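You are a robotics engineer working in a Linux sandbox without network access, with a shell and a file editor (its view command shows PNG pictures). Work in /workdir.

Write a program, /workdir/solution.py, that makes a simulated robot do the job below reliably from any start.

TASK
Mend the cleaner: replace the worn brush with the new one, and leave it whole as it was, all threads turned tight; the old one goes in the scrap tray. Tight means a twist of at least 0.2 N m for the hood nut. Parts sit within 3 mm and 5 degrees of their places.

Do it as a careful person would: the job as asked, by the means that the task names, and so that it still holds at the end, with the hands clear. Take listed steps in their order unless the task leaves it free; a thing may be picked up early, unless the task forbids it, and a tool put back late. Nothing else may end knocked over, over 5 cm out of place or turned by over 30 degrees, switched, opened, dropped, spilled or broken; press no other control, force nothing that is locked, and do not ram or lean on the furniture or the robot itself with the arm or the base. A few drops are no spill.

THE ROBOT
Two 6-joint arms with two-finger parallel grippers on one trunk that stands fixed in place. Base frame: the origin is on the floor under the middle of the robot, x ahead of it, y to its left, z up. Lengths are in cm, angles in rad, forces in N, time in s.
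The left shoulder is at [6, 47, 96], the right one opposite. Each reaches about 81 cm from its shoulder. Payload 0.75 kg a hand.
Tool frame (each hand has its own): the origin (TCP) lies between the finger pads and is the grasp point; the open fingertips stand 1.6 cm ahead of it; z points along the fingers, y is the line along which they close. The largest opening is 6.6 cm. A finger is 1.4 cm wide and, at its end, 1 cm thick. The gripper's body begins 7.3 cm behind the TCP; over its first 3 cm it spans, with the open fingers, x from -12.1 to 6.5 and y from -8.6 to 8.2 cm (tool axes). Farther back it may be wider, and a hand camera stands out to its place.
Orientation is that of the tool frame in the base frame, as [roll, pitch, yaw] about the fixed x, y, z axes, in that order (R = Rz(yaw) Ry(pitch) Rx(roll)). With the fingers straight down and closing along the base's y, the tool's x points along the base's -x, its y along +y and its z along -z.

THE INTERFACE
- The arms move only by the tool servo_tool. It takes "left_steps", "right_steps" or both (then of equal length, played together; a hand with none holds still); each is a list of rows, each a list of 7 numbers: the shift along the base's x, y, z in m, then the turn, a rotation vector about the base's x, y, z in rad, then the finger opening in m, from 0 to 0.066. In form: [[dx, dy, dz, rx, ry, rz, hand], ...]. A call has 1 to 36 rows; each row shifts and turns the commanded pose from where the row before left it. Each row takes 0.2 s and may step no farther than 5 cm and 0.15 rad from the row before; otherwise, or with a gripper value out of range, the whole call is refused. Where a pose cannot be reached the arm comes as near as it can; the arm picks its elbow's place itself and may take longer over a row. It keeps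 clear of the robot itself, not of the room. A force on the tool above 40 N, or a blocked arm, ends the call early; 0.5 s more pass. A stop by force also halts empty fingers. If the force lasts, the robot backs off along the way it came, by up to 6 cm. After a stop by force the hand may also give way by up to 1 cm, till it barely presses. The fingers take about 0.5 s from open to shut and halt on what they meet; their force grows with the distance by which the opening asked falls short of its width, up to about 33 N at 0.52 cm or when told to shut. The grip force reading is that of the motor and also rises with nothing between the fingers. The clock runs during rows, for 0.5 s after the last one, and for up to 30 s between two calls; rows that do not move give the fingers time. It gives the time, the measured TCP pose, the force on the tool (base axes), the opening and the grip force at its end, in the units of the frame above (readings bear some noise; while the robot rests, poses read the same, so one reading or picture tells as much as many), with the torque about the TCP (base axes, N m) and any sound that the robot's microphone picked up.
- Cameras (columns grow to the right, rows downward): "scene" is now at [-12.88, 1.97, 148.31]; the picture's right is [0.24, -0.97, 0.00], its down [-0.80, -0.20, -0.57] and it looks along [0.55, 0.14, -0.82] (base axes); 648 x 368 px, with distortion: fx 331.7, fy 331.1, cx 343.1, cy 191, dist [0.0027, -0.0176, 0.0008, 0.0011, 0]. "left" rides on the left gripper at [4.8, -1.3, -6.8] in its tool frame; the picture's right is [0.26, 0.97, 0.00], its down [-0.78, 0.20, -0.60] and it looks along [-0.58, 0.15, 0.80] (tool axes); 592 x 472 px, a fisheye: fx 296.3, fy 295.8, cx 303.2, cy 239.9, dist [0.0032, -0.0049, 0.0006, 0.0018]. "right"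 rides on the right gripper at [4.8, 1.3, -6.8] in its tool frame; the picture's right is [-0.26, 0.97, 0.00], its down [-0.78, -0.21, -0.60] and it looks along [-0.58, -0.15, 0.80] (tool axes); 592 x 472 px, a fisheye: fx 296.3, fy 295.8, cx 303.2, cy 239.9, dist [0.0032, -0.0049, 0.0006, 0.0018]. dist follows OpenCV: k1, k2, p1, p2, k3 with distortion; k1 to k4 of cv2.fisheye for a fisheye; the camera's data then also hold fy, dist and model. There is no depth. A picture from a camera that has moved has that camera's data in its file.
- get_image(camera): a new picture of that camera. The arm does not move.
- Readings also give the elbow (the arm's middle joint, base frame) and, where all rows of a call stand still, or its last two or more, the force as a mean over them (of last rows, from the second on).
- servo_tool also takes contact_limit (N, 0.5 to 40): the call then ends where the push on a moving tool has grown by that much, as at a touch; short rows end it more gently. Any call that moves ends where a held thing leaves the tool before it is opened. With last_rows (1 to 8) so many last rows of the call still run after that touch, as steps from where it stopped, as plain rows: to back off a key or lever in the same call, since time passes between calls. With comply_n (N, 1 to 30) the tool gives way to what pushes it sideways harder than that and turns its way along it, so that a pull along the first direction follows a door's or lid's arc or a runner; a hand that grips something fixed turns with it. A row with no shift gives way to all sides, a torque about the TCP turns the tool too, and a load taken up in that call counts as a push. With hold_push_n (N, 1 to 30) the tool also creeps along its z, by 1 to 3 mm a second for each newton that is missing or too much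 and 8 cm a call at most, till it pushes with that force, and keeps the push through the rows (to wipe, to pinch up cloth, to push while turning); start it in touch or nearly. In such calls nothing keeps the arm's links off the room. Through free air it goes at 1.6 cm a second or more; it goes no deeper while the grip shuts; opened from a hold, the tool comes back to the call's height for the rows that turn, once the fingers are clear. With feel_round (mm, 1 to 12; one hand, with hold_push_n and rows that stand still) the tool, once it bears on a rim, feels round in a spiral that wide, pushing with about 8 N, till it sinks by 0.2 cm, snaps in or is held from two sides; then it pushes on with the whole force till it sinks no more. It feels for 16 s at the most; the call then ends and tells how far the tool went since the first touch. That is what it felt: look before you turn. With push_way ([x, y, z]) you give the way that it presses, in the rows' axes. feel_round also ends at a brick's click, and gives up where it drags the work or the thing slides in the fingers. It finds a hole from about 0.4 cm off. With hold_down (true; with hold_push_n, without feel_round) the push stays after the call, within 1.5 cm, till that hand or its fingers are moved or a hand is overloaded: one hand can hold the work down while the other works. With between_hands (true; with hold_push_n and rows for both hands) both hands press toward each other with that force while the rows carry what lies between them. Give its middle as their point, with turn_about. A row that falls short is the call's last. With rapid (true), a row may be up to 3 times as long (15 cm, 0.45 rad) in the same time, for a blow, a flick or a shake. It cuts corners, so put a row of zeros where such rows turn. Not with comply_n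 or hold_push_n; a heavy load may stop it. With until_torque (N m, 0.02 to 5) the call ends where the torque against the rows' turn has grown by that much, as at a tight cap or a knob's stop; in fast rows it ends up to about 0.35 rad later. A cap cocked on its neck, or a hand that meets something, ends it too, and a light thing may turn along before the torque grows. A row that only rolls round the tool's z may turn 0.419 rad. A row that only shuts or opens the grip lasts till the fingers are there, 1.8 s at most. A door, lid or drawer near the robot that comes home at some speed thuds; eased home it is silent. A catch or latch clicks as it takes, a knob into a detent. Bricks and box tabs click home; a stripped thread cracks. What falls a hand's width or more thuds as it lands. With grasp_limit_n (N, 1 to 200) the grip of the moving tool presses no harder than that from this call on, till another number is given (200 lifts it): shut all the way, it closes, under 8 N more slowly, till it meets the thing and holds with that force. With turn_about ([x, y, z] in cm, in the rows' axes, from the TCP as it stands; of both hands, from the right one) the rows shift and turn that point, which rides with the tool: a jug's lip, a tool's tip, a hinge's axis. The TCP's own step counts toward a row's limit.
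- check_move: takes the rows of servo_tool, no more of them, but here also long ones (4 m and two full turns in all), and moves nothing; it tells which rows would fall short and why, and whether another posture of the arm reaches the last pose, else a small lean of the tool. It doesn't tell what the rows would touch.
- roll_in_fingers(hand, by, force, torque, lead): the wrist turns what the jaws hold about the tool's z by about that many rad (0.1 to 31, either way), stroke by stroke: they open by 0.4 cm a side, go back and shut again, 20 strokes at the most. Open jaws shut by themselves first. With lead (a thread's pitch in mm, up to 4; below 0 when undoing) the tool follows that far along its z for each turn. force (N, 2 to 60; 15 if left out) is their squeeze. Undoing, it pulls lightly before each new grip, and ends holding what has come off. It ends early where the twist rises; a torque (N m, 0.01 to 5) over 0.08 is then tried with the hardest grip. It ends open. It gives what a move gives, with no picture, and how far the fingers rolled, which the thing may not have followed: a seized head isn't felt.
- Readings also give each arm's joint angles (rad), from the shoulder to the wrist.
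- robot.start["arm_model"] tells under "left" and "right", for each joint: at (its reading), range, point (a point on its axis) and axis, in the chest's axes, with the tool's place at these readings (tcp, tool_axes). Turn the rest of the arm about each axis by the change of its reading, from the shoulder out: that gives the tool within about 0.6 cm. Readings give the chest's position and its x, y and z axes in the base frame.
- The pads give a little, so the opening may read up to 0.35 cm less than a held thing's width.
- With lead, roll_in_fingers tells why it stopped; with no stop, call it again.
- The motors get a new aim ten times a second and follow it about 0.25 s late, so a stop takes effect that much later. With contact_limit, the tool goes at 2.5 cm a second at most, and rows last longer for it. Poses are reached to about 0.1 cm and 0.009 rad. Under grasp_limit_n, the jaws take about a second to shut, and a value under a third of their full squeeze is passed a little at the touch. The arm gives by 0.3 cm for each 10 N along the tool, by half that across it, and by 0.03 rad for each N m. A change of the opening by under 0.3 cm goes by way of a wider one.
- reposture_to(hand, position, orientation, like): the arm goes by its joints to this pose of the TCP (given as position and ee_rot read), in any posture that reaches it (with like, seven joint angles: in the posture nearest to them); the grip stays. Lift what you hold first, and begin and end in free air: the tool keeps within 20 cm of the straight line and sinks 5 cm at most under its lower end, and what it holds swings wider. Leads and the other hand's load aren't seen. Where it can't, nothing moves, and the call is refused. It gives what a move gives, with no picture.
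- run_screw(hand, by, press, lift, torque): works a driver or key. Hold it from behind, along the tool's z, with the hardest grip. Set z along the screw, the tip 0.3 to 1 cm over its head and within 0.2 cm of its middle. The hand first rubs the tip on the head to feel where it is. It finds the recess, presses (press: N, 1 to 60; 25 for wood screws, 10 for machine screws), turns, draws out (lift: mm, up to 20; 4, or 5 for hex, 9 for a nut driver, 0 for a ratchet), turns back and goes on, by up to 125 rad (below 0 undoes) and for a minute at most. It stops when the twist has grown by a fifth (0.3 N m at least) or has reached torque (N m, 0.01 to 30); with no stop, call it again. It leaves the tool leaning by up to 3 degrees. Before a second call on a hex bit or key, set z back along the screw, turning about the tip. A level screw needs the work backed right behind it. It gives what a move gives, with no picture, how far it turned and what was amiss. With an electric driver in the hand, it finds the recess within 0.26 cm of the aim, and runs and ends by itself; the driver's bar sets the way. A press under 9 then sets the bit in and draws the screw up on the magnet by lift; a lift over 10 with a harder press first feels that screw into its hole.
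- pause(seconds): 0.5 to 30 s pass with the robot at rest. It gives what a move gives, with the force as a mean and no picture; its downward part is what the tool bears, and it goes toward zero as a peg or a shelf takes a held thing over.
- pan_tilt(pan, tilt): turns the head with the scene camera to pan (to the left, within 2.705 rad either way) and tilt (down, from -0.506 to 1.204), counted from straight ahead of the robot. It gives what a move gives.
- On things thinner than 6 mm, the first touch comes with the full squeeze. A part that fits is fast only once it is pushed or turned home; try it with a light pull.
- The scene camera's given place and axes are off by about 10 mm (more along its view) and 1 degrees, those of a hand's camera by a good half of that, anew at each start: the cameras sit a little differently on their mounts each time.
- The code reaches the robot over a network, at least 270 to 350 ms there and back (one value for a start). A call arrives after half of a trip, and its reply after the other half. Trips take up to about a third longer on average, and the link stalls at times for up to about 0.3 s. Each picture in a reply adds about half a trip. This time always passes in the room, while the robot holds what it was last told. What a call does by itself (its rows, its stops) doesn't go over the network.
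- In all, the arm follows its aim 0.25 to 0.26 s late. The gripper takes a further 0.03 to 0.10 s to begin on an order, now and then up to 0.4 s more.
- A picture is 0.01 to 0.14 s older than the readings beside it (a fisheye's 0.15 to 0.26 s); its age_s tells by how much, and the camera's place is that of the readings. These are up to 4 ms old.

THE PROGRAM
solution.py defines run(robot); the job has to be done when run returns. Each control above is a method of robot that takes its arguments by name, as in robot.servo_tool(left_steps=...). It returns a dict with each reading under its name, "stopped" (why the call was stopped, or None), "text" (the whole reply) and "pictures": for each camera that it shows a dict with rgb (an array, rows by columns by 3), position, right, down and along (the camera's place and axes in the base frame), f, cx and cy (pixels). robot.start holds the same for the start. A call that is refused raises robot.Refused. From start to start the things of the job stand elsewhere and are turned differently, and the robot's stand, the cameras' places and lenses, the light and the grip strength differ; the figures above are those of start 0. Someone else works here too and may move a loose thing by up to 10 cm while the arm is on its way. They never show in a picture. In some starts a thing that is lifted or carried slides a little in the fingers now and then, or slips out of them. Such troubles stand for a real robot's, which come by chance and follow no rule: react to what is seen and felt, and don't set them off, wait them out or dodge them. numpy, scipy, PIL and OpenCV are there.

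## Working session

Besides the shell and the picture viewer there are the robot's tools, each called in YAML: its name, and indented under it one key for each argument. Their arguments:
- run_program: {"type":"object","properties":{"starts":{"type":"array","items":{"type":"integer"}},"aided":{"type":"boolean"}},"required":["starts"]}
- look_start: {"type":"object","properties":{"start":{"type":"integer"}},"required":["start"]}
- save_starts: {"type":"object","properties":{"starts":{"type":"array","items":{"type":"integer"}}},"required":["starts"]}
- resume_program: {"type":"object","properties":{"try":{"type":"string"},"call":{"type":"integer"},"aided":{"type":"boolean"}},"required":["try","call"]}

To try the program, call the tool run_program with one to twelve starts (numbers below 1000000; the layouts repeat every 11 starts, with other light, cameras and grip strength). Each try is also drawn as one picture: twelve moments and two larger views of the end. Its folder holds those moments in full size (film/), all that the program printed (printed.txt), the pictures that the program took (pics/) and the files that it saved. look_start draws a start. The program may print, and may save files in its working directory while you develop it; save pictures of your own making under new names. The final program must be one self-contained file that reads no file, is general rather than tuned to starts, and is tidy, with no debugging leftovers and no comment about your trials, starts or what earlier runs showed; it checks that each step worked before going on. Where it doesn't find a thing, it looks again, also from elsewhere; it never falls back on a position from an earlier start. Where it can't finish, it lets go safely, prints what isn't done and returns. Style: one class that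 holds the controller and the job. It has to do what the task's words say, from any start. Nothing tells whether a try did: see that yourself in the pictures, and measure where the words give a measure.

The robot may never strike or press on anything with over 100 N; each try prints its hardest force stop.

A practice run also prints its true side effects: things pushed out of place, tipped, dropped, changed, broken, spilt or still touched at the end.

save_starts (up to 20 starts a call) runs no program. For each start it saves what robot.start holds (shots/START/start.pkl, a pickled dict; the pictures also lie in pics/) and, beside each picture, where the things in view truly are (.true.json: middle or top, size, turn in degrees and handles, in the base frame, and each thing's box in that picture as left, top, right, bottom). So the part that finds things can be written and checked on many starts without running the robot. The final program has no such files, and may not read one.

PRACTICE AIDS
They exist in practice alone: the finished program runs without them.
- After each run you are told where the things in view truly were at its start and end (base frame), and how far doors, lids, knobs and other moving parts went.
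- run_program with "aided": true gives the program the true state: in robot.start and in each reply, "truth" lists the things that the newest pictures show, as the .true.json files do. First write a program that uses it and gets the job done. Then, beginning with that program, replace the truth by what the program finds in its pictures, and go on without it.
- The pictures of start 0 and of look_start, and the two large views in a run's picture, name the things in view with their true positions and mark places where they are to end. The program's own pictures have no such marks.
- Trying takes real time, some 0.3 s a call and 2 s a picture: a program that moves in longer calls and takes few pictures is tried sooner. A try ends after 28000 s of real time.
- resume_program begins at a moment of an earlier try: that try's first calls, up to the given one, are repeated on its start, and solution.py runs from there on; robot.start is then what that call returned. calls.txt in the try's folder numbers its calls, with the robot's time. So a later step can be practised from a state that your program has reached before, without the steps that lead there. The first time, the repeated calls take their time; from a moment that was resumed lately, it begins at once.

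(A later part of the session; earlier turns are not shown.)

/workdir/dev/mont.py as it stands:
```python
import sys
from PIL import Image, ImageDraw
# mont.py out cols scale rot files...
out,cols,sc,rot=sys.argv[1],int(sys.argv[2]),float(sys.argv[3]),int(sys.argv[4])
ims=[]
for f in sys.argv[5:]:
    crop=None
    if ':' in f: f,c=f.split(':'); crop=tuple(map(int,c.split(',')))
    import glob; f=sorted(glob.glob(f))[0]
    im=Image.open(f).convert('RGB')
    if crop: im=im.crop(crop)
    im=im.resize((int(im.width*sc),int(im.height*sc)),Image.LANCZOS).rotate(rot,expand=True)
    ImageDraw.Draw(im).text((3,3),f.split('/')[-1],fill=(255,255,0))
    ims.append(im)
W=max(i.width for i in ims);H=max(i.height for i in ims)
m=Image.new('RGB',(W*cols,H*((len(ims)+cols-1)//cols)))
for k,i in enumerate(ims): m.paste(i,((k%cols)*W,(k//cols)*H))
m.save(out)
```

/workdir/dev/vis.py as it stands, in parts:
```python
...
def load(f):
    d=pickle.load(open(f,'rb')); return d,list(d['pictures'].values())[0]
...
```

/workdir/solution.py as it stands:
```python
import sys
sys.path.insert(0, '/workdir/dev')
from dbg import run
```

```bash
cd /workdir; sed -n 1330,1700p dev/mender.py
```

```text
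        self.look()
        if had_fallen and thing.match < (FAIR_MATCH + GOOD_MATCH) / 2:
            self.park(thing)
            thing.fallen = True
            raise RuntimeError(f"the {thing.kind} didn't look right in the fingers")

    def make_room(self, thing):
        """Moves a parked part that keeps the hand from a thing or bars its way out, or draws it into the open."""
        movable = [other for other in (*self.nuts, self.bridge, self.guard, self.new_brush, self.hood)
                   if other.place == "bench" and other is not thing and self.can_grip(other)]
        grip, drag = self.can_grip, self.can_drag
        for way_out, count in ((grip, 1), (drag, 0), (drag, 1), (grip, 2), (drag, 2)):
            for group in combinations(movable, count):
                if self.opens_way(group, way_out, thing):
                    if group:
                        self.pick(group[0])
                        self.park(group[0], thing)
                    else:
                        self.drag(thing)
                    return
        raise RuntimeError(f"the hand has no room at the {thing.kind}")

    def drag(self, thing):
        """Draws a loose thing out of a cramped or far place, or off what it leans on, with the fingertips."""
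        opening, touch, press, shift = self.plan_drag(thing)
        over = UP * (top_of(thing)[2] - apply(touch, FINGERTIP * UP)[2])
        self.set_fingers(opening)
        self.travel(frame(over + 2 * UP) @ touch)
        self.confirm(thing, self.look())
        self.settle(frame(over + 0.8 * UP) @ touch, 0.2, 0.4)
        for goal in (np.zeros(3), press, press + shift, shift + over + 2 * UP):
            self.glide(frame(goal) @ touch, pace=0.5, free=False)
        self.note(thing, "astray", frame(shift) @ levelled(thing))
        thing.fallen = True

    def confirm(self, thing, picture):
        """Makes sure that a loose thing is still where it was last seen."""
        before = thing.pose
        if not self.spot(thing, picture) or norm(between(before, thing.pose) * [1, 1, 1, 3, 3, 0]) > 1:
            raise RuntimeError(f"the {thing.kind} has moved")

    def put_down(self, places, support=None):
        """Puts the held part down at one of some places on the bench or on a support. The fingertips may land first.

        The hood that is held by its top and its foot is set on an edge, and tips upright as the fingers draw out.
        """
        thing, lift = self.held, frame(0.7 * UP)
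        tilts = thing.tilts if thing.round else either_way((0.4, 0), (QUARTER, 0))
        pose = inv(lift) @ self.choose_turn((lift @ place for place in places), tilts, support)
        self.travel(frame(UP * 3.5) @ self.hand_for(pose))
        picture = self.look()
        if support:
            self.confirm(support, picture)
        hand = self.hand_for(pose)
        tips = apply(hand, [(x, 0, FINGERTIP) for x in (-0.1, 0.9)])[:, 2].min()
        self.glide(frame(-UP * min(0.4, tips + 0.3)) @ hand, pace=0.6, free=False)
        self.let_go(thing, "bench", frame(between(pose, self.world_pose(thing))[:3] * [1, 1, 0]) @ pose)
        if thing.width == HOOD_HEIGHT:
            self.glide(self.hand @ frame(-4.5 * UP), pace=0.5, free=False)
        self.rise()

    def lay_aside(self, thing, wanted=None):
        """Puts the held part down where the bench is bare now."""
        picture = self.take_picture("scene")
        for other in (self.tray, self.new_brush):
            if other.place == "bench":
                self.spot(other, picture)
        self.map_bench(picture)
        self.put_down(islice(self.parking_places(thing, wanted), 0, 200, 5))
        thing.parking, thing.fallen = None, thing.pose[2, 2] < 0.95

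    def park(self, thing, wanted=None):
        """Stands the held part on the bench. A tipped one may have to be laid down and taken anew."""
        for _ in range(TRIES):
            self.lay_aside(thing, wanted)
            if thing.fallen:
                self.find(thing)
            else:
                self.spot(thing, self.look())
            if thing.pose[2, 2] > 0.9:
                return
            self.pick(thing)
        raise RuntimeError(f"the {thing.kind} couldn't be stood up")

    def renew_grip(self, lean):
        """Parks the held part and takes it anew if the hand leans on it by more than an angle, or it looks amiss."""
        thing = self.held
        if -thing.pose[2, 2] < np.cos(lean) or thing.match < FAIR_MATCH:
            self.park(thing)
            self.pick(thing)

    def scrap(self, thing):
        """Puts the held part in the tray, and looks that it is there."""
        self.renew_grip(0.6)
        self.find(self.tray)
        self.put_down([self.tray.pose @ frame(0.4 * UP)], self.tray)
        picture = self.look()
        for loose in (self.tray, thing):
            self.spot(loose, picture)
        if np.abs(apply(inv(self.tray.pose), top_of(thing))[:2]).max() > 3.5:
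            raise RuntimeError(f"the {thing.kind} isn't in the tray")

    def misfit(self, pose):
        """How far the held part's holes are from where a pose would have them: aside and in height."""
        holes = holes_of(self.held)
        errors = apply(self.world_pose(self.held), holes) - apply(pose, holes)
        return norm(errors[:, :2], axis=1).max(), errors[:, 2].mean()

    def align(self, pose, aside, height):
        """Brings the held part to a pose, by looking and correcting."""
        for _ in range(8):
            self.look()
            errors = self.misfit(pose)
            if errors[0] < aside and abs(errors[1]) < height:
                return
            self.glide(self.hand_for(pose))

    def lower_to(self, pose):
        """Moves the held part straight down to a pose, as far as it goes, and tells how much is left."""
        self.glide(self.hand_for(pose), pace=0.5, free=False)
        return self.misfit(pose)[1]

    def fit_on(self, thing):
        """Slides the held part down its pins to its seat."""
        self.renew_grip(0.6)
        home = self.choose_turn([thing.home]) if thing.round else thing.home

        def at(height):
            return frame(UP * (height - thing.seat)) @ home

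        self.travel(self.at_safe_height(self.hand_for(home)))
        self.set_fingers(0, FIRM_GRIP)
        if thing.kind == "hood":
            self.align(at(STUD_TOP + 1), 0.25, 0.6)
            self.glide(self.hand_for(at(thing.entry + 1.2)), pace=1.0, free=False)
        for _ in range(2 * TRIES):
            self.align(at(thing.entry + 0.5), 0.07, 0.25)
            if self.lower_to(at(thing.entry - 1.0)) < 0.45:
                break
            self.glide(self.hand_for(at(thing.entry + 0.5)), free=False)
        else:
            raise RuntimeError(f"the {thing.kind} didn't go on its pins")
        self.lower_to(at(thing.seat - 0.5))
        self.look()
        if self.misfit(home)[1] > 0.3:
            raise RuntimeError(f"the {thing.kind} didn't go down to its seat")
        self.let_go(thing, "cleaner", thing.home)
        self.rise()

    # ---- Nuts

    def rolled(self, pose, angle):
        """The pose, turned about the tool's z until the wrist's roll is at an angle."""
        reached = self.within_reach(pose)
        return self.kinematics(np.r_[self.joints_for(reached)[:5], angle])[0]

    def grip_nut(self, nut, angle):
        """Takes hold of a nut on its stud with the wrist's roll at an angle."""
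        grip = nut.home @ self.grip_pose(nut)
        self.open_for(nut)
        self.travel(self.at_safe_height(self.rolled(grip, angle)))
        picture = self.look()
        if picture["match"] > FAIR_MATCH and self.fit(picture, PLAY["fixed"], [nut], 3)[1] < POOR_MATCH:
            self.lose(nut)
            raise RuntimeError("a nut isn't on its stud")
        self.settle(self.rolled(grip, angle), 0.14, 0.25)
        return self.close_on(nut, FIRM_GRIP)

    def comes_off(self, nut, grip):
        """Pulls lightly on the gripped nut and eases the pull, twice. One that follows is in the hand."""
        for _ in range(2):
            start, jacobian = self.kinematics(self.joints)
            pull = PULL * GIVE * jacobian[2]
            rising = self.joints + np.outer([0, 0.3, 0.7, 1, 1], pull) + np.sign(pull) * self.drive[2]
            for commands in (rising, [self.joints] * 2):
                self.send(commands)
                if self.hand[2, 3] - start[2, 3] > 0.45 and self.is_holding(nut):
                    self.note(nut, "hand", grip)
                    return True
        return False

    @staticmethod
    def advance(nut, angle):
        """Notes that a nut has gone along its thread by a turn of some angle."""
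        height = np.clip(nut.home[2, 3] + PITCH * angle / (2 * np.pi), nut.seat, nut.seat + THREAD)
        nut.home = upright(nut.home[0, 3], 0, height)

    def unscrew(self, nut):
        for _ in range(STROKES):
            grip = self.grip_nut(nut, -ROLL_SPAN)
            if not self.roll(ROLL_SPAN):
                raise RuntimeError(self.reading["stopped"])
            self.advance(nut, 2 * ROLL_SPAN)
            if nut.home[2, 3] > nut.seat + THREAD - PITCH and self.comes_off(nut, grip):
                self.rise()
                self.look()
                return
            self.let_go(nut, "cleaner", nut.home)
        raise RuntimeError("a nut didn't come off")

    def start_thread(self, nut):
        """Sets the held nut squarely on its stud and turns it until a light pull no longer lifts it."""
        self.renew_grip(0.15)
        self.advance(nut, np.inf)
        for attempt in range(2 * TRIES):
            top = nut.home @ upright(yaw=yaw_of(self.rolled(nut.home @ self.grip_pose(nut), ROLL_SPAN) @ nut.pose))
            self.travel(self.at_safe_height(self.hand_for(top)))
            self.set_fingers(0, FIRM_GRIP)
            self.align(frame(UP * 0.65) @ top, 0.07, 0.25)
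            self.lower_to(frame(UP * -0.8) @ top)
            if self.misfit(top)[0] > 0.18 + 0.02 * attempt:
                continue
            grip = nut.pose
            self.note(nut, "cleaner", nut.home)
            self.roll(-ROLL_SPAN, 0.25)
            if not self.comes_off(nut, grip):
                self.advance(nut, -2 * ROLL_SPAN)
                self.let_go(nut, "cleaner", nut.home)
                return
        raise RuntimeError("a nut didn't take its thread")

    def twist(self):
        """The torque (N m) with which the wrist turns the held nut down."""
        return -np.dot(self.reading["left_moment"], self.forward(self.joints)[0][:3, 2])

    def turn_tight(self):
        """Turns the gripped nut on in small steps for as long as it resists. Tells whether it has come tight."""
        twists = [0.0] * 6
        for step in range(12):
            if self.command[5] < -ROLL_SPAN - 0.3 or (step > 3 and max(twists[-3:]) < SEATED_TORQUE):
                return False
            self.roll(self.command[5] - 0.04)
            twists.append(self.twist())
            if np.mean(twists[-2:]) > FULL_TORQUE:
                return True
        return np.mean(twists[-6:]) > TIGHT_TORQUE

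    def tighten(self, nut):
        """Runs a nut down its thread, stroke by stroke. Tells whether it has come tight, and not short of its seat."""
        for _ in range(STROKES if nut.place == "cleaner" else 0):
            self.grip_nut(nut, ROLL_SPAN)
            tight, stride = False, 0.2 if nut.home[2, 3] < nut.seat + 1.2 * PITCH else 2 * np.pi
            while not tight and self.command[5] > -ROLL_SPAN + 0.01:
                free = self.roll(max(self.command[5] - stride, -ROLL_SPAN), 0.2, until_torque=JAM_TORQUE)
                if not self.is_holding(nut):
                    raise RuntimeError("the fingers slid off a nut")
                tight = (not free or self.twist() > SEATED_TORQUE) and self.turn_tight()
            seated = tight and nut.home[2, 3] < nut.seat + 3 * PITCH
            self.advance(nut, -np.inf if seated else -2 * ROLL_SPAN)
            self.let_go(nut, "cleaner", nut.home)
            if tight:
                self.rise()
                return seated
        return False

    def screw_on(self, nut):
        """Starts a nut and tightens it. One that jams or only spins is taken off and started again."""
        self.bring(nut, self.start_thread)
        if not self.persist(self.tighten, nut):
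            raise RuntimeError("a nut didn't come tight on its seat")

    # ---- The job

    def persist(self, step, *arguments):
        """Does a step; after a mishap, begins it again."""
        for attempt in range(TRIES):
            try:
                if attempt:
                    self.recover()
                return step(*arguments)
            except Exception as mishap:
                if attempt == TRIES - 1:
                    raise RuntimeError(mishap) from mishap
                print(f"Trying again: {mishap}.")

    def recover(self):
        """Frees the hand after a mishap, and takes it up with what it still holds."""
        if self.held and not self.is_holding():
            self.note(self.held, None, self.world_pose(self.held))
        if not self.held:
            self.send([self.joints] * 2)
            self.set_fingers(self.opening or self.reading["left_finger_gap"] + CLEARANCE)
        with suppress(RuntimeError, self.robot.Refused):
            self.rise()
            if self.joints[4] > LEAST_BEND / 2:
                return
        self.stand_by("left")

    def bring(self, thing, action):
        """Takes a part, unless it is in the hand, and does something with it."""
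        if self.held and self.held is not thing:
            self.park(self.held, thing)
        if thing.kind == "nut" and thing.place == "cleaner":
            self.unscrew(thing)
        elif thing is not self.held:
            self.pick(thing)
        action(thing)

    def prepare(self):
        """Finds the cleaner, the tray and the new brush, and plans where the parts can wait."""
        for side in ("right", "left"):
            self.stand_by(side)
        self.calibrate_camera()
        self.find_cleaner()
        picture = self.scene_view()
        for thing in (self.tray, self.new_brush):
            if not self.spot(thing, picture):
                self.find(thing)
        self.foreign = self.map_bench(picture)
        for thing in (self.hood, self.guard, self.bridge, *self.nuts):
            thing.parking = next(self.parking_places(thing), None)

    def tell_worn_brush(self):
        """Finds the one of the two uncovered brushes that has lost its golden colour."""
        for x, y, yaw in ((0, 6, -1.6), (0, -1, 1.6), (3, 4, -0.8)):
            self.travel(upright(x, y, CLEANER_TOP + 5, yaw) @ DOWN)
            picture = self.look()
            gold = self.colours(picture, self.base, *self.brushes)["gold"]
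            ring = rim(1.1, 2.97, 0, 1, 36)[:, :3]
            shares = [np.nanmean([0, *self.seen_at(picture, gold, apply(brush.home, ring))]) for brush in self.brushes]
            if max(shares) > 0.4 and min(shares) < 0.5 * max(shares):
                self.worn_brush = self.brushes[np.argmin(shares)]
                vars(self.worn_brush).update(PARTS["worn brush"], kind="worn brush")
                self.new_brush.home = self.worn_brush.home
                return
        raise RuntimeError("the worn brush couldn't be told from the good one")

    def inspect(self):
        """Looks over the finished cleaner, from the head and, in doubt, from the hand."""
        if self.scene_view()["match"] < GOOD_MATCH:
            self.travel(upright(-3, -1, CLEANER_TOP + 6, 1.2) @ DOWN)
            if self.look()["match"] < GOOD_MATCH:
                raise RuntimeError("the cleaner doesn't look whole")

    def withdraw(self):
        """Puts down what the hand still holds, and takes the arm away."""
        if self.held:
            self.lay_aside(self.held)
        self.stand_by("left")

    def steps(self):
        covers = (self.guard, self.hood, self.bridge)
        return [("find the cleaner, the new brush and the tray", self.prepare),
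                *((f"take off the {part.kind}", self.bring, part, self.park) for part in (*self.nuts, *covers)),
                ("tell the worn brush from the good one", self.tell_worn_brush),
                ("put the worn brush in the tray", lambda: self.bring(self.worn_brush, self.scrap)),
                *((f"fit the {part.kind}", self.bring, part, self.fit_on) for part in (self.new_brush, *covers[::-1])),
                *(("screw a nut on tight", self.screw_on, nut) for nut in self.nuts),
                ("check the cleaner", self.inspect)]

    def mend(self):
        """Does the job. Where a step fails for good, leaves things safe and tells what isn't done."""
        steps = self.steps()
        try:
            while steps:
                self.persist(*steps[0][1:])
                steps.pop(0)
            print("The cleaner is mended.")
        except RuntimeError as mishap:
            print(f"Stopped: {mishap}. Not done: {'; '.join(step[0] for step in steps)}.")
        try:
            self.persist(self.recover)
            self.persist(self.withdraw)
        except RuntimeError as mishap:
            print(f"The hand isn't clear: {mishap}.")


def run(robot):
    Mender(robot).mend()
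```

```bash
cd /workdir; echo '{"truth":1}' > dev/cfg.json; cp dev/mender.py dev/single_v11.py; cp dev/body.py dev/body_v11.py; cp dev/geo.py dev/geo_v11.py; cp dev/mender.py solution.py; awk 'length>120' solution.py | wc -l; python -c "import ast,sys; ast.parse(open('solution.py').read()); print('ok')"; python -m pyflakes solution.py 2>/dev/null
```

```text
0
ok
```

run_program:
  starts: [336,337,338,339,340,341,342,343,344,345,346,347]
  aided: false

```text
start 336: the program ran to its end; ended at 1426 s after 611 calls; force stops 0; side effects: none; picture: runs/064_start336/film.png
truly, at the start (base frame, cm): new brush middle [53.6, 38.5, 76.3], turned 60.0 degrees; brush hood middle [48.4, 22.3, 81.3], turned -135.0 degrees; splash guard middle [48.4, 22.3, 84.8], turned -135.0 degrees; hood nut middle [52.4, 26.2, 85.9], turned -135.0 degrees; hood nut middle [44.5, 18.3, 85.9], turned -135.0 degrees; scrap top [30.8, 14.5, 74.4], turned -135.0 degrees; scrap tray middle [30.8, 14.5, 75.2], turned -135.0 degrees; leaflet middle [64.3, 4.1, 87.3], turned -125.0 degrees
truly, at the end (base frame, cm): bearing bridge middle [48.5, 22.3, 83.7], turned -135.0 degrees; brush hood middle [48.6, 22.3, 81.3], turned -135.0 degrees; splash guard middle [48.5, 22.2, 84.8], turned -135.0 degrees; hood nut middle [52.4, 26.2, 85.9], turned 30.0 degrees; hood nut middle [44.5, 18.3, 85.9], turned -41.0 degrees; worn brush middle [31.1, 14.4, 76.7], turned -134.0 degrees; scrap top [30.8, 14.5, 74.4], turned -135.0 degrees
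The cleaner is mended.

start 337: the program ran to its end; ended at 1074 s after 456 calls; force stops 0; side effects: none; picture: runs/064_start337/film.png
truly, at the start (base frame, cm): new brush middle [50.5, 28.9, 76.3], turned 52.0 degrees; brush hood middle [55.5, 15.2, 81.3], turned -135.0 degrees; splash guard middle [55.5, 15.2, 84.8], turned -135.0 degrees; hood nut middle [59.5, 19.2, 85.9], turned -135.0 degrees; hood nut middle [51.5, 11.3, 85.9], turned -135.0 degrees; scrap top [42.2, 9.4, 74.6], turned -134.0 degrees; scrap tray middle [42.2, 9.5, 75.5], turned -134.0 degrees
truly, at the end (base frame, cm): new brush middle [54.3, 13.9, 80.7], turned 54.0 degrees; bearing bridge middle [55.5, 15.2, 83.7], turned -135.0 degrees; brush hood middle [55.6, 15.1, 81.3], turned -135.0 degrees; splash guard middle [66.1, 20.2, 74.4], turned 103.0 degrees; hood nut middle [31.5, 9.5, 74.7], turned -33.0 degrees; hood nut middle [34.1, 13.8, 74.7], turned -75.0 degrees; worn brush middle [42.4, 9.4, 76.9], turned -133.0 degrees; scrap top [42.2, 9.4, 74.6], turned -134.0 degrees
Trying again: the hood left the fingers.
Trying again: the guard left the fingers.
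Trying again: the hand has no room at the guard.
Trying again: the hand has no room at the guard.
Trying again: the hand has no room at the guard.
Stopped: the hand has no room at the guard. Not done: fit the guard; screw a nut on tight; screw a nut on tight; check the cleaner.

start 338: the program ran to its end; ended at 1386 s after 640 calls; force stops 0; side effects: none; picture: runs/064_start338/film.png
truly, at the start (base frame, cm): new brush middle [38.0, 9.6, 76.3], turned -131.0 degrees; brush hood middle [52.0, 11.7, 81.3], turned -135.0 degrees; splash guard middle [52.0, 11.7, 84.8], turned -135.0 degrees; hood nut middle [55.9, 15.6, 85.9], turned -135.0 degrees; hood nut middle [48.0, 7.7, 85.9], turned -135.0 degrees; scrap top [52.9, -0.5, 74.4], turned 110.0 degrees; scrap tray middle [52.9, -0.5, 75.2], turned 110.0 degrees
truly, at the end (base frame, cm): bearing bridge middle [52.0, 11.7, 83.7], turned -135.0 degrees; brush hood middle [52.1, 11.6, 81.3], turned -135.0 degrees; splash guard middle [51.9, 11.6, 84.8], turned -135.0 degrees; hood nut middle [55.9, 15.6, 85.9], turned -24.0 degrees; hood nut middle [48.0, 7.7, 85.9], turned -45.0 degrees; worn brush middle [53.1, -0.7, 76.7], turned -95.0 degrees; scrap top [52.9, -0.5, 74.4], turned 110.0 degrees
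The cleaner is mended.

start 339: the program ran to its end; ended at 1499 s after 659 calls; force stops 0; side effects: none; picture: runs/064_start339/film.png
truly, at the start (base frame, cm): new brush middle [59.3, 38.0, 76.3], turned -85.0 degrees; brush hood middle [52.0, 18.7, 81.3], turned -135.0 degrees; splash guard middle [52.0, 18.7, 84.8], turned -135.0 degrees; hood nut middle [55.9, 22.7, 85.9], turned -135.0 degrees; hood nut middle [48.0, 14.8, 85.9], turned -135.0 degrees; scrap top [34.3, 11.0, 74.4], turned -135.0 degrees; scrap tray middle [34.3, 11.0, 75.2], turned -135.0 degrees
truly, at the end (base frame, cm): bearing bridge middle [52.1, 18.7, 83.7], turned -135.0 degrees; brush hood middle [52.1, 18.7, 81.3], turned -135.0 degrees; splash guard middle [52.1, 18.7, 84.8], turned -135.0 degrees; hood nut middle [55.9, 22.7, 85.9], turned -45.0 degrees; hood nut middle [48.0, 14.8, 85.9], turned -61.0 degrees; worn brush middle [34.9, 11.2, 76.7], turned -134.0 degrees; scrap top [34.3, 11.0, 74.4], turned -135.0 degrees
Trying again: the hood left the fingers.
The cleaner is mended.

start 340: the program ran to its end; ended at 1419 s after 643 calls; force stops 0; side effects: none; picture: runs/064_start340/film.png
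truly, at the start (base frame, cm): new brush middle [56.3, 38.2, 76.3], turned 62.0 degrees; brush hood middle [55.5, 15.2, 81.3], turned -135.0 degrees; splash guard middle [55.5, 15.2, 84.8], turned -135.0 degrees; hood nut middle [59.5, 19.2, 85.9], turned -135.0 degrees; hood nut middle [51.5, 11.2, 85.9], turned -135.0 degrees; scrap top [44.3, 6.0, 74.6], turned -162.0 degrees; scrap tray middle [44.3, 6.0, 75.5], turned -162.0 degrees
truly, at the end (base frame, cm): new brush middle [54.3, 13.9, 80.7], turned 37.0 degrees; bearing bridge middle [55.6, 15.2, 83.7], turned -135.0 degrees; brush hood middle [55.6, 15.1, 81.3], turned -135.0 degrees; splash guard middle [55.5, 15.1, 84.8], turned -135.0 degrees; hood nut middle [59.5, 19.2, 85.9], turned -136.0 degrees; hood nut middle [51.5, 11.2, 85.9], turned -49.0 degrees; worn brush middle [44.4, 5.6, 76.9], turned -154.0 degrees; scrap top [44.3, 6.0, 74.6], turned -162.0 degrees
The cleaner is mended.

start 341: the program ran to its end; ended at 1524 s after 677 calls; force stops 0; side effects: none; picture: runs/064_start341/film.png
truly, at the start (base frame, cm): new brush middle [52.4, 38.8, 76.3], turned 24.0 degrees; brush hood middle [52.0, 18.7, 81.3], turned -135.0 degrees; splash guard middle [52.0, 18.7, 84.8], turned -135.0 degrees; hood nut middle [55.9, 22.7, 85.9], turned -135.0 degrees; hood nut middle [48.0, 14.8, 85.9], turned -135.0 degrees; scrap top [34.3, 11.0, 74.4], turned -135.0 degrees; scrap tray middle [34.3, 11.0, 75.2], turned -135.0 degrees; leaflet middle [69.9, 2.6, 87.3], turned -142.0 degrees; hold-down bar middle [73.2, 40.0, 74.6], turned -46.0 degrees; hold-down bar middle [76.7, 43.5, 74.6], turned -45.0 degrees
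truly, at the end (base frame, cm): bearing bridge middle [52.1, 18.7, 83.7], turned -135.0 degrees; brush hood middle [52.1, 18.7, 81.3], turned -135.0 degrees; splash guard middle [52.0, 18.6, 84.8], turned -135.0 degrees; hood nut middle [55.9, 22.7, 85.9], turned -44.0 degrees; hood nut middle [48.0, 14.8, 85.9], turned -87.0 degrees; worn brush middle [34.7, 10.6, 76.7], turned -136.0 degrees; scrap top [34.3, 10.9, 74.4], turned -135.0 degrees
Trying again: the fingers missed the nut.
The cleaner is mended.

start 342: the program ran to its end; ended at 1353 s after 621 calls; force stops 0; side effects: none; picture: runs/064_start342/film.png
truly, at the start (base frame, cm): new brush middle [42.3, 15.6, 76.3], turned 53.0 degrees; brush hood middle [52.0, 11.7, 81.3], turned -135.0 degrees; splash guard middle [52.0, 11.7, 84.8], turned -135.0 degrees; hood nut middle [55.9, 15.6, 85.9], turned -135.0 degrees; hood nut middle [48.0, 7.7, 85.9], turned -135.0 degrees; scrap top [34.3, 3.9, 74.4], turned -135.0 degrees; scrap tray middle [34.3, 3.9, 75.2], turned -135.0 degrees
truly, at the end (base frame, cm): bearing bridge middle [52.0, 11.7, 83.7], turned -135.0 degrees; brush hood middle [52.1, 11.7, 81.3], turned -135.0 degrees; splash guard middle [52.0, 11.6, 84.8], turned -135.0 degrees; hood nut middle [55.9, 15.6, 85.9], turned -26.0 degrees; hood nut middle [48.0, 7.7, 85.9], turned -34.0 degrees; worn brush middle [34.4, 3.7, 76.7], turned -134.0 degrees; scrap top [34.3, 3.9, 74.4], turned -135.0 degrees; scrap tray middle [34.3, 3.9, 75.2], turned -135.0 degrees
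The cleaner is mended.

start 343: the program ran to its end; ended at 1428 s after 642 calls; force stops 1, the hardest at 40 N; side effects: none; picture: runs/064_start343/film.png
truly, at the start (base frame, cm): new brush middle [65.5, 11.0, 76.3], turned -133.0 degrees; brush hood middle [52.0, 11.7, 81.3], turned -135.0 degrees; splash guard middle [52.0, 11.7, 84.8], turned -135.0 degrees; hood nut middle [55.9, 15.6, 85.9], turned -135.0 degrees; hood nut middle [48.0, 7.7, 85.9], turned -135.0 degrees; scrap top [42.9, -0.5, 74.6], turned 5.0 degrees; scrap tray middle [42.9, -0.6, 75.5], turned 5.0 degrees
truly, at the end (base frame, cm): bearing bridge middle [52.1, 11.7, 83.7], turned -135.0 degrees; brush hood middle [51.9, 11.8, 81.3], turned -135.0 degrees; splash guard middle [52.0, 11.7, 84.8], turned -135.0 degrees; hood nut middle [55.9, 15.6, 85.9], turned -20.0 degrees; hood nut middle [48.0, 7.7, 85.9], turned -47.0 degrees; worn brush middle [43.4, -0.8, 76.9], turned -85.0 degrees; scrap top [42.9, -0.5, 74.6], turned 5.0 degrees; scrap tray middle [42.9, -0.5, 75.5], turned 5.0 degrees
The cleaner is mended.

start 344: the program ran to its end; ended at 1374 s after 606 calls; force stops 0; side effects: none; picture: runs/064_start344/film.png
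truly, at the start (base frame, cm): new brush middle [48.3, 27.8, 76.3], turned -99.0 degrees; brush hood middle [52.0, 18.7, 81.3], turned -135.0 degrees; splash guard middle [52.0, 18.7, 84.8], turned -135.0 degrees; hood nut middle [55.9, 22.7, 85.9], turned -135.0 degrees; hood nut middle [48.0, 14.8, 85.9], turned -135.0 degrees; scrap top [41.5, 9.4, 74.8], turned 154.0 degrees; scrap tray middle [41.5, 9.3, 75.6], turned 154.0 degrees; leaflet middle [71.0, -2.0, 87.3], turned -118.0 degrees
truly, at the end (base frame, cm): bearing bridge middle [52.0, 18.7, 83.7], turned -135.0 degrees; brush hood middle [52.0, 18.8, 81.3], turned -136.0 degrees; splash guard middle [51.9, 18.7, 84.8], turned -135.0 degrees; hood nut middle [55.9, 22.7, 85.9], turned -44.0 degrees; hood nut middle [48.0, 14.8, 85.9], turned -48.0 degrees; worn brush middle [41.7, 9.3, 77.1], turned -131.0 degrees; scrap top [41.5, 9.4, 74.8], turned 154.0 degrees
The cleaner is mended.

start 345: the program ran to its end; ended at 1513 s after 699 calls; force stops 2, the hardest at 40 N; side effects: none; picture: runs/064_start345/film.png
truly, at the start (base frame, cm): new brush middle [41.1, 14.0, 76.3], turned 1.0 degrees; brush hood middle [52.0, 11.7, 81.3], turned -135.0 degrees; splash guard middle [52.0, 11.7, 84.8], turned -135.0 degrees; hood nut middle [55.9, 15.6, 85.9], turned -135.0 degrees; hood nut middle [48.0, 7.7, 85.9], turned -135.0 degrees; scrap top [34.3, 3.9, 74.4], turned -135.0 degrees; scrap tray middle [34.3, 3.9, 75.2], turned -135.0 degrees
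truly, at the end (base frame, cm): new brush middle [50.8, 10.5, 80.7], turned -26.0 degrees; bearing bridge middle [51.9, 11.6, 83.7], turned -135.0 degrees; brush hood middle [52.1, 11.6, 81.3], turned -135.0 degrees; splash guard middle [52.1, 11.7, 84.8], turned -135.0 degrees; hood nut middle [55.9, 15.6, 85.9], turned -11.0 degrees; hood nut middle [48.0, 7.7, 85.9], turned -41.0 degrees; worn brush middle [34.5, 3.3, 76.7], turned -136.0 degrees; scrap top [34.3, 3.9, 74.4], turned -135.0 degrees; scrap tray middle [34.3, 3.9, 75.2], turned -135.0 degrees
Trying again: stopped in row 5 (left hand): the force on the tool passed its limit at 40 N (the readings are from after the stop); the commanded pose is now the measured one.
Trying again: stopped in row 6 (left hand): the force on the tool passed its limit at 40 N (the readings are from after the stop); the commanded pose is now the measured one.
The cleaner is mended.

start 346: the program ran to its end; ended at 1397 s after 619 calls; force stops 0; side effects: none; picture: runs/064_start346/film.png
truly, at the start (base frame, cm): new brush middle [54.9, 27.6, 76.3], turned 62.0 degrees; brush hood middle [52.0, 11.7, 81.3], turned -135.0 degrees; splash guard middle [52.0, 11.7, 84.8], turned -135.0 degrees; hood nut middle [55.9, 15.6, 85.9], turned -135.0 degrees; hood nut middle [48.0, 7.7, 85.9], turned -135.0 degrees; scrap top [34.3, 3.9, 74.4], turned -135.0 degrees; scrap tray middle [34.3, 3.9, 75.2], turned -135.0 degrees
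truly, at the end (base frame, cm): bearing bridge middle [52.1, 11.7, 83.7], turned -135.0 degrees; brush hood middle [52.0, 11.6, 81.3], turned -135.0 degrees; splash guard middle [52.0, 11.6, 84.8], turned -135.0 degrees; hood nut middle [55.9, 15.6, 85.9], turned 104.0 degrees; hood nut middle [48.0, 7.7, 85.9], turned -47.0 degrees; worn brush middle [34.6, 3.9, 76.7], turned -157.0 degrees; scrap top [34.3, 3.9, 74.4], turned -135.0 degrees; scrap tray middle [34.3, 3.9, 75.2], turned -135.0 degrees
The cleaner is mended.

start 347: the program ran to its end; ended at 1382 s after 594 calls; force stops 0; side effects: none; picture: runs/064_start347/film.png
truly, at the start (base frame, cm): new brush middle [53.6, 38.5, 76.3], turned 60.0 degrees; brush hood middle [48.4, 22.3, 81.3], turned -135.0 degrees; splash guard middle [48.4, 22.3, 84.8], turned -135.0 degrees; hood nut middle [52.4, 26.2, 85.9], turned -135.0 degrees; hood nut middle [44.5, 18.3, 85.9], turned -135.0 degrees; scrap top [30.8, 14.5, 74.4], turned -135.0 degrees; scrap tray middle [30.8, 14.5, 75.2], turned -135.0 degrees; leaflet middle [64.3, 4.1, 87.3], turned -125.0 degrees
truly, at the end (base frame, cm): bearing bridge middle [48.5, 22.3, 83.7], turned -135.0 degrees; brush hood middle [48.6, 22.3, 81.3], turned -135.0 degrees; splash guard middle [48.5, 22.3, 84.8], turned -135.0 degrees; hood nut middle [52.4, 26.2, 85.9], turned 33.0 degrees; hood nut middle [44.5, 18.3, 85.9], turned -36.0 degrees; worn brush middle [31.1, 14.5, 76.7], turned -135.0 degrees; scrap top [30.8, 14.5, 74.4], turned -135.0 degrees
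The cleaner is mended.
```

```bash
cd /workdir; cat runs/064_start337/printed.txt; wc -l runs/064_start337/calls.txt; tail -60 runs/064_start337/calls.txt | cut -c1-200; ls runs/064_start337/pics | tail -30
```

```text
Trying again: the hood left the fingers.
Trying again: the guard left the fingers.
Trying again: the hand has no room at the guard.
Trying again: the hand has no room at the guard.
Trying again: the hand has no room at the guard.
Stopped: the hand has no room at the guard. Not done: fit the guard; screw a nut on tight; screw a nut on tight; check the cleaner.
456 runs/064_start337/calls.txt
397 898.8 s servo_tool
398 899.1 s get_image
399 901.9 s servo_tool
400 902.4 s get_image
401 905.1 s servo_tool
402 905.5 s get_image
403 908.3 s servo_tool
404 908.6 s get_image
405 911.4 s servo_tool
406 911.7 s get_image
407 914.4 s servo_tool
408 914.7 s get_image
409 917.7 s servo_tool
410 918.0 s get_image
411 920.8 s servo_tool
412 923.6 s servo_tool
413 926.2 s servo_tool
414 926.5 s get_image
415 928.2 s servo_tool
416 929.5 s servo_tool
417 932.6 s servo_tool
418 933.8 s servo_tool
419 936.3 s servo_tool
420 939.8 s servo_tool
421 940.2 s get_image
422 942.9 s servo_tool
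423 945.9 s servo_tool
424 946.4 s get_image
425 949.3 s servo_tool
426 951.6 s servo_tool
427 953.9 s servo_tool
428 958.0 s servo_tool
429 958.3 s get_image
430 961.1 s servo_tool
431 962.3 s servo_tool
432 963.6 s servo_tool
433 964.8 s servo_tool
434 966.1 s servo_tool
435 966.5 s get_image
436 972.0 s servo_tool
437 972.3 s get_image
438 991.6 s servo_tool
439 992.6 s servo_tool
440 994.9 s servo_tool
441 997.2 s servo_tool
442 997.6 s get_image
443 1019.8 s servo_tool
444 1020.9 s servo_tool
445 1023.2 s servo_tool
446 1025.4 s servo_tool
447 1025.8 s get_image
448 1044.6 s servo_tool
449 1045.7 s servo_tool
450 1048.1 s servo_tool
451 1050.4 s servo_tool
452 1050.8 s get_image
453 1068.3 s servo_tool
454 1069.4 s servo_tool
455 1071.7 s servo_tool
456 1074.1 s reposture_to
447_left.json
447_left.png
449_left.json
449_left.png
451_left.json
451_left.png
453_left.json
453_left.png
456_left.json
456_left.png
458_left.json
458_left.png
462_left.json
462_left.png
469_left.json
469_left.png
472_left.json
472_left.png
477_left.json
477_left.png
484_left.json
484_left.png
486_left.json
486_left.png
491_left.json
491_left.png
497_left.json
497_left.png
502_left.json
502_left.png
```

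View /workdir/runs/064_start337/film.png

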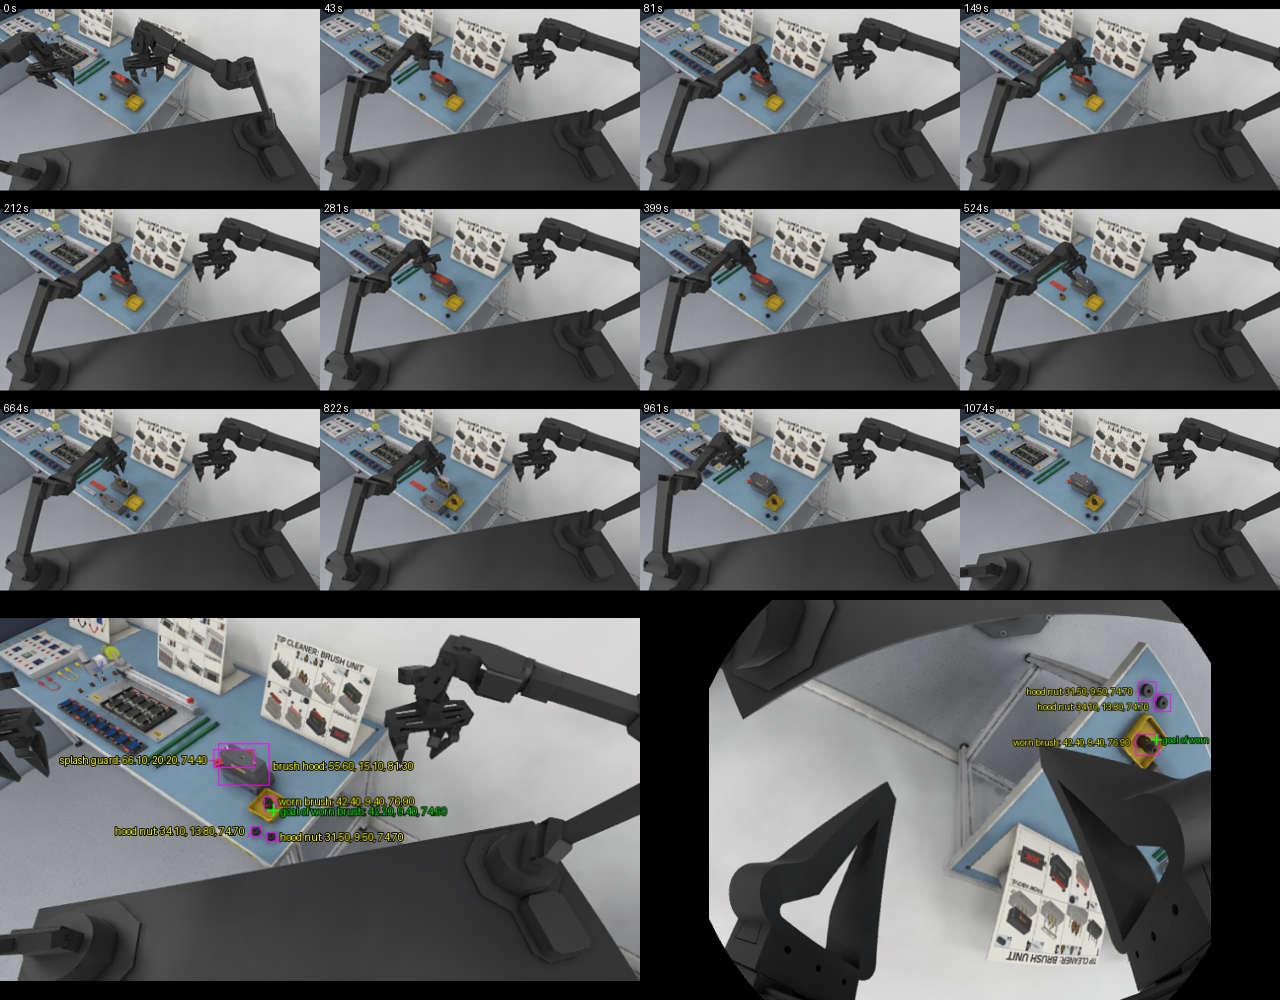

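```bash
cd /workdir; grep -n -i "stop" runs/064_start345/calls.txt | cut -c1-220 | head; echo; grep -n -i "stop" runs/064_start343/calls.txt | cut -c1-220| head
```

```text
(no output)
```

```bash
cd /workdir; P=runs/064_start337/pics; python dev/mont.py /tmp/m337.png 3 0.7 0 $P/462_left.png $P/469_left.png $P/472_left.png $P/477_left.png $P/484_left.png $P/486_left.png; python - <<'E'
import json
for n in (462,469,472,477,484,486,491):
    j=json.load(open(f'/workdir/runs/064_start337/pics/{n}_left.json'))
    print(n,{k:j[k] for k in j if k in('position','along','t','age_s')})
E
cat runs/064_start345/printed.txt; head -3 runs/064_start345/calls.txt; ls runs/064_start345
```

```text
462 {'position': [53.01, 11.11, 90.5], 'along': [0.3378, 0.5047, -0.7945], 'age_s': 0.2}
469 {'position': [59.33, 28.46, 97.0], 'along': [0.3495, 0.5115, -0.785], 'age_s': 0.202}
472 {'position': [59.71, 28.65, 84.27], 'along': [0.326, 0.5161, -0.792], 'age_s': 0.205}
477 {'position': [59.49, 29.06, 98.37], 'along': [0.3577, 0.5052, -0.7854], 'age_s': 0.219}
484 {'position': [56.87, 20.91, 97.46], 'along': [0.3525, 0.501, -0.7904], 'age_s': 0.227}
486 {'position': [60.5, 17.18, 95.9], 'along': [0.5916, 0.3921, -0.7045], 'age_s': 0.217}
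491 {'position': [60.67, 17.21, 96.18], 'along': [0.5937, 0.3954, -0.7008], 'age_s': 0.207}
Trying again: stopped in row 5 (left hand): the force on the tool passed its limit at 40 N (the readings are from after the stop); the commanded pose is now the measured one.
Trying again: stopped in row 6 (left hand): the force on the tool passed its limit at 40 N (the readings are from after the stop); the commanded pose is now the measured one.
The cleaner is mended.
1 2.0 s reposture_to
2 4.0 s reposture_to
3 5.2 s servo_tool
calls.txt
film
film.png
pics
printed.txt
solution.py
```

View /tmp/m337.png

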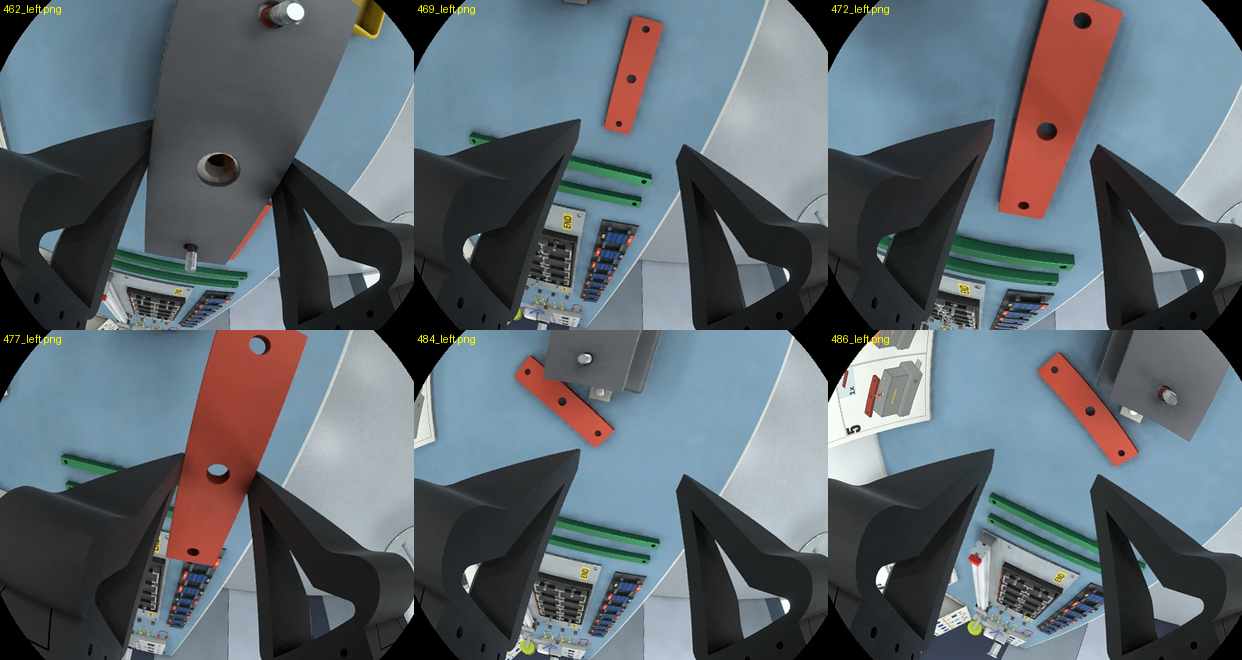

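```bash
cd /workdir; sed -n 555,662p dev/mender.py
```

```text
    def eased(rows):
        """Shares of a way, one a row, that start and end gently and step by 1 / rows at most."""
        count = int(np.ceil(rows)) + 2
        speeds = np.minimum(np.minimum(np.arange(1, count + 1), np.arange(count, 0, -1)), 3)
        return np.cumsum(speeds) / speeds.sum()

    def glide(self, goal, pace=1.5, free=True):
        """Moves along a straight line, by pace cm a row at most."""
        start = self.hand
        twist = between(start, goal)
        path = [self.joints]
        for share in self.eased(max(norm(twist[:3]) / pace, norm(twist[3:]) / 0.08)):
            path.append(self.joints_for(moved(start, twist * share), path[-1]))
        self.follow(path[1:], free)

    def settle(self, goal, aside=0.12, height=0.12):
        """Glides to a pose until the hand is within the given errors (cm) of it."""
        for attempt in range(9):
            error = between(self.hand, self.within_reach(goal))
            slack = 1 + max(0, attempt - 3) / 5
            if norm(error[:2]) < aside * slack and abs(error[2]) < height * slack and norm(error[3:]) < 0.02 * slack:
                return
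            self.glide(goal)
        raise RuntimeError("the hand didn't get to its place")

    def swing(self, goal):
        """Moves to a pose by the joints, which keeps the wrist's roll within its range."""
        start, end, path = self.joints, self.joints_for(goal), []
        roll = end[5] - start[5]
        if abs(roll) > 1:
            path = [np.r_[start[:5], start[5] + roll * share] for share in self.eased(abs(roll) / 0.4)]
            start = path[-1]
        change = np.abs(end - start)
        rows = max(norm(goal[:3, 3] - self.hand[:3, 3]) / 3, norm(change[[0, 3, 5]], 1) / 0.12, change.max() / 0.1)
        self.follow(path + [start + (end - start) * share for share in self.eased(rows)])

    def at_safe_height(self, pose):
        """The pose, raised until the fingers and their load pass over the cleaner, even if the hand swings upright."""
        points = np.array([FINGERTIP * UP, *(apply(self.held.pose, corners_of(self.held)) if self.held else [])])
        hanging = apply(pose, -WRIST_TO_TCP * UP)[2] - WRIST_TO_TCP - points[:, 2].max()
        return frame(UP * max(0, CLEANER_TOP + 2 - min(hanging, *apply(pose, points)[:, 2]))) @ pose

    def rise(self):
        raised = self.at_safe_height(self.hand)
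        if raised[2, 3] > self.hand[2, 3] + 0.5:
            self.glide(raised, free=False)

    def travel(self, goal):
        """Goes up, across and down to a pose."""
        self.rise()
        raised = self.at_safe_height(goal)
        self.swing(raised)
        if raised[2, 3] > goal[2, 3]:
            self.glide(goal, pace=2.5)

    def set_fingers(self, opening, force=FIRM_GRIP):
        self.opening = min(opening, OPEN)
        self.reading = self.robot.servo_tool(left_steps=[[0.0] * 6 + [self.opening / 100]], grasp_limit_n=force)

    def open_for(self, thing):
        if self.opening != min(thing.width + CLEARANCE, OPEN):
            self.set_fingers(thing.width + CLEARANCE)

    def is_holding(self, thing=None):
        """Whether the fingers are shut on something as wide as a thing."""
        return self.opening == 0 and -0.5 < self.reading["left_finger_gap"] - (thing or self.held).width < WIDTH_ERROR

    def roll(self, angle, step=0.4, **options):
        """Rolls the wrist to an angle. Tells whether it got there."""
        start = self.command
        rows = int(np.ceil(abs(angle - start[5]) / step))
        return self.send([np.r_[start[:5], roll] for roll in np.linspace(start[5], angle, rows + 1)], **options)

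    def stand_by(self, side):
        """Takes an arm out of the way, fingers down. This also makes its commanded pose known."""
        self.reading = self.robot.reposture_to(hand=side, position=list(STANDBY[side]), orientation=[np.pi, 0.0, np.pi],
                                               like=self.robot.start[f"{side}_joint angles"])
        if side == "left":
            self.command, self.aim = self.joints, frame(STANDBY[side]) @ DOWN

    # ---- Seeing

    @staticmethod
    def given_pose(picture):
        return from_axes([picture["right"], picture["down"], picture["along"]], picture["position"])

    def take_picture(self, camera="left"):
        picture = dict(self.robot.get_image(camera=camera)["pictures"][camera])
        picture["tone"], picture["cast"] = np.sqrt(picture["rgb"].astype(np.float32) / 255 + 0.01), self.casts[camera]
        picture["pose"] = self.hand @ self.mount if camera == "left" else self.head @ self.given_pose(picture)
        return picture

    @staticmethod
    def fingers(shapes, opening):
        return [solid((np.array(shape) + [0, opening / 2, 0]) * [1, side, 1]) for shape in shapes for side in (-1, 1)]

    def hand_in(self, picture):
        return picture["pose"] @ inv(self.mount) if picture and picture["model"] == "fisheye" else self.hand

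    def world_pose(self, thing, picture=None):
        return self.hand_in(picture) @ thing.pose if thing is self.held else thing.pose

    def screens(self, picture):
        """Every piece that may hide another in a picture: its owner, the piece, its pose and a margin."""
        found = [(thing, piece, self.world_pose(thing, picture), -0.03)
                 for thing in self.things if thing.place for piece in thing.pieces]
        if picture["model"] == "fisheye":
            fingers = self.fingers(FINGER_SHADE, self.reading["left_finger_gap"])
```

```bash
cd /workdir; cat /tmp/stub.py; cat dev/x_nut.py; ls dev; ls shots | tr '\n' ' ' | head -c 600; nproc
```

```text
import sys
sys.path.insert(0, '/workdir/dev')
from dbg import run
from mender import *
def go(m):
    rng=np.random.default_rng(int(abs(m.robot.start['left_position'][0]*1e4+m.mount[0,3]*1e6)))
    m.persist(m.prepare); nut=m.nuts[int(rng.random()<.6)]; m.unscrew(nut); m.advance(nut,np.inf)
    a=rng.uniform(0,2*np.pi); d=rng.uniform(.45,1.0)
    top=nut.home@upright(yaw=yaw_of(m.rolled(nut.home@m.grip_pose(nut),ROLL_SPAN)@nut.pose)); top=frame((d*np.cos(a),d*np.sin(a),0))@top
    m.travel(m.at_safe_height(m.hand_for(top))); m.align(frame(UP*.65)@top,.15,.3); m.lower_to(frame(UP*-.3)@top)
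    m.say('DROP nut',d,a); m.advance(nut,-5); m.let_go(nut,'cleaner',nut.home)
    if not m.persist(m.tighten,nut): m.recover(); m.persist(m.screw_on,nut)
    m.persist(m.inspect); print('whole'); m.withdraw()
__pycache__
am.pkl
b2.py
b3.py
b4.py
b5.py
ba.py
ba2.py
base.py
bias.py
body.py
body_v1.py
body_v10.py
body_v11.py
body_v2.py
body_v3.py
body_v4.py
body_v5.py
body_v6.py
body_v7.py
body_v8.py
body_v9.py
body_v9a.py
build.sh
cfg.json
cl.pkl
crop.py
ctl.py
dbg.py
dims.py
drops.py
ed.py
ex.py
fc.txt
finger.pkl
fitcleaner.py
fitfinger.py
geo.py
geo_v10.py
geo_v11.py
geo_v7.py
geo_v8.py
geo_v9.py
handv.py
kin.py
mender.py
mont.py
moves.py
off.py
ortho.py
plan.py
raw.py
replay.py
showlog.py
single_v10.py
single_v11.py
single_v7.py
sl
slides.py
t1.py
t2.py
t3.py
t_cal.py
t_col.py
t_col2.py
t_drag.py
t_first.py
t_head.py
t_held.py
t_mc.py
t_nut.py
t_nut2.py
t_nut3.py
t_park.py
t_rec.py
t_rec2.py
t_room.py
t_room2.py
t_room3.py
t_room4.py
t_slid.py
t_spot.py
t_tip.py
vis.py
x_hood.py
x_lie.py
x_moves.py
x_nut.py
x_scen.py
x_tight.py
x_tight2.py
x_tip.py
x_tip2.py
0 1 10 142 2 200 201 202 203 204 205 206 207 208 209 210 211 212 213 214 215 216 217 218 219 220 221 222 223 224 225 226 227 228 229 230 231 232 233 234 235 236 237 238 239 240 241 242 243 244 245 246 247 248 249 250 251 252 253 254 255 256 257 258 259 260 261 262 263 264 265 266 267 268 269 270 271 272 273 274 275 276 277 278 279 280 281 282 283 284 285 286 287 288 289 290 291 292 293 294 295 296 297 298 3 329 4 5 6 7 8 9 2
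```

save_starts:
  starts: [337]

```text
shots/337: start.pkl, pics/000_scene.true.json, pics/000_right.true.json, pics/000_left.true.json
```

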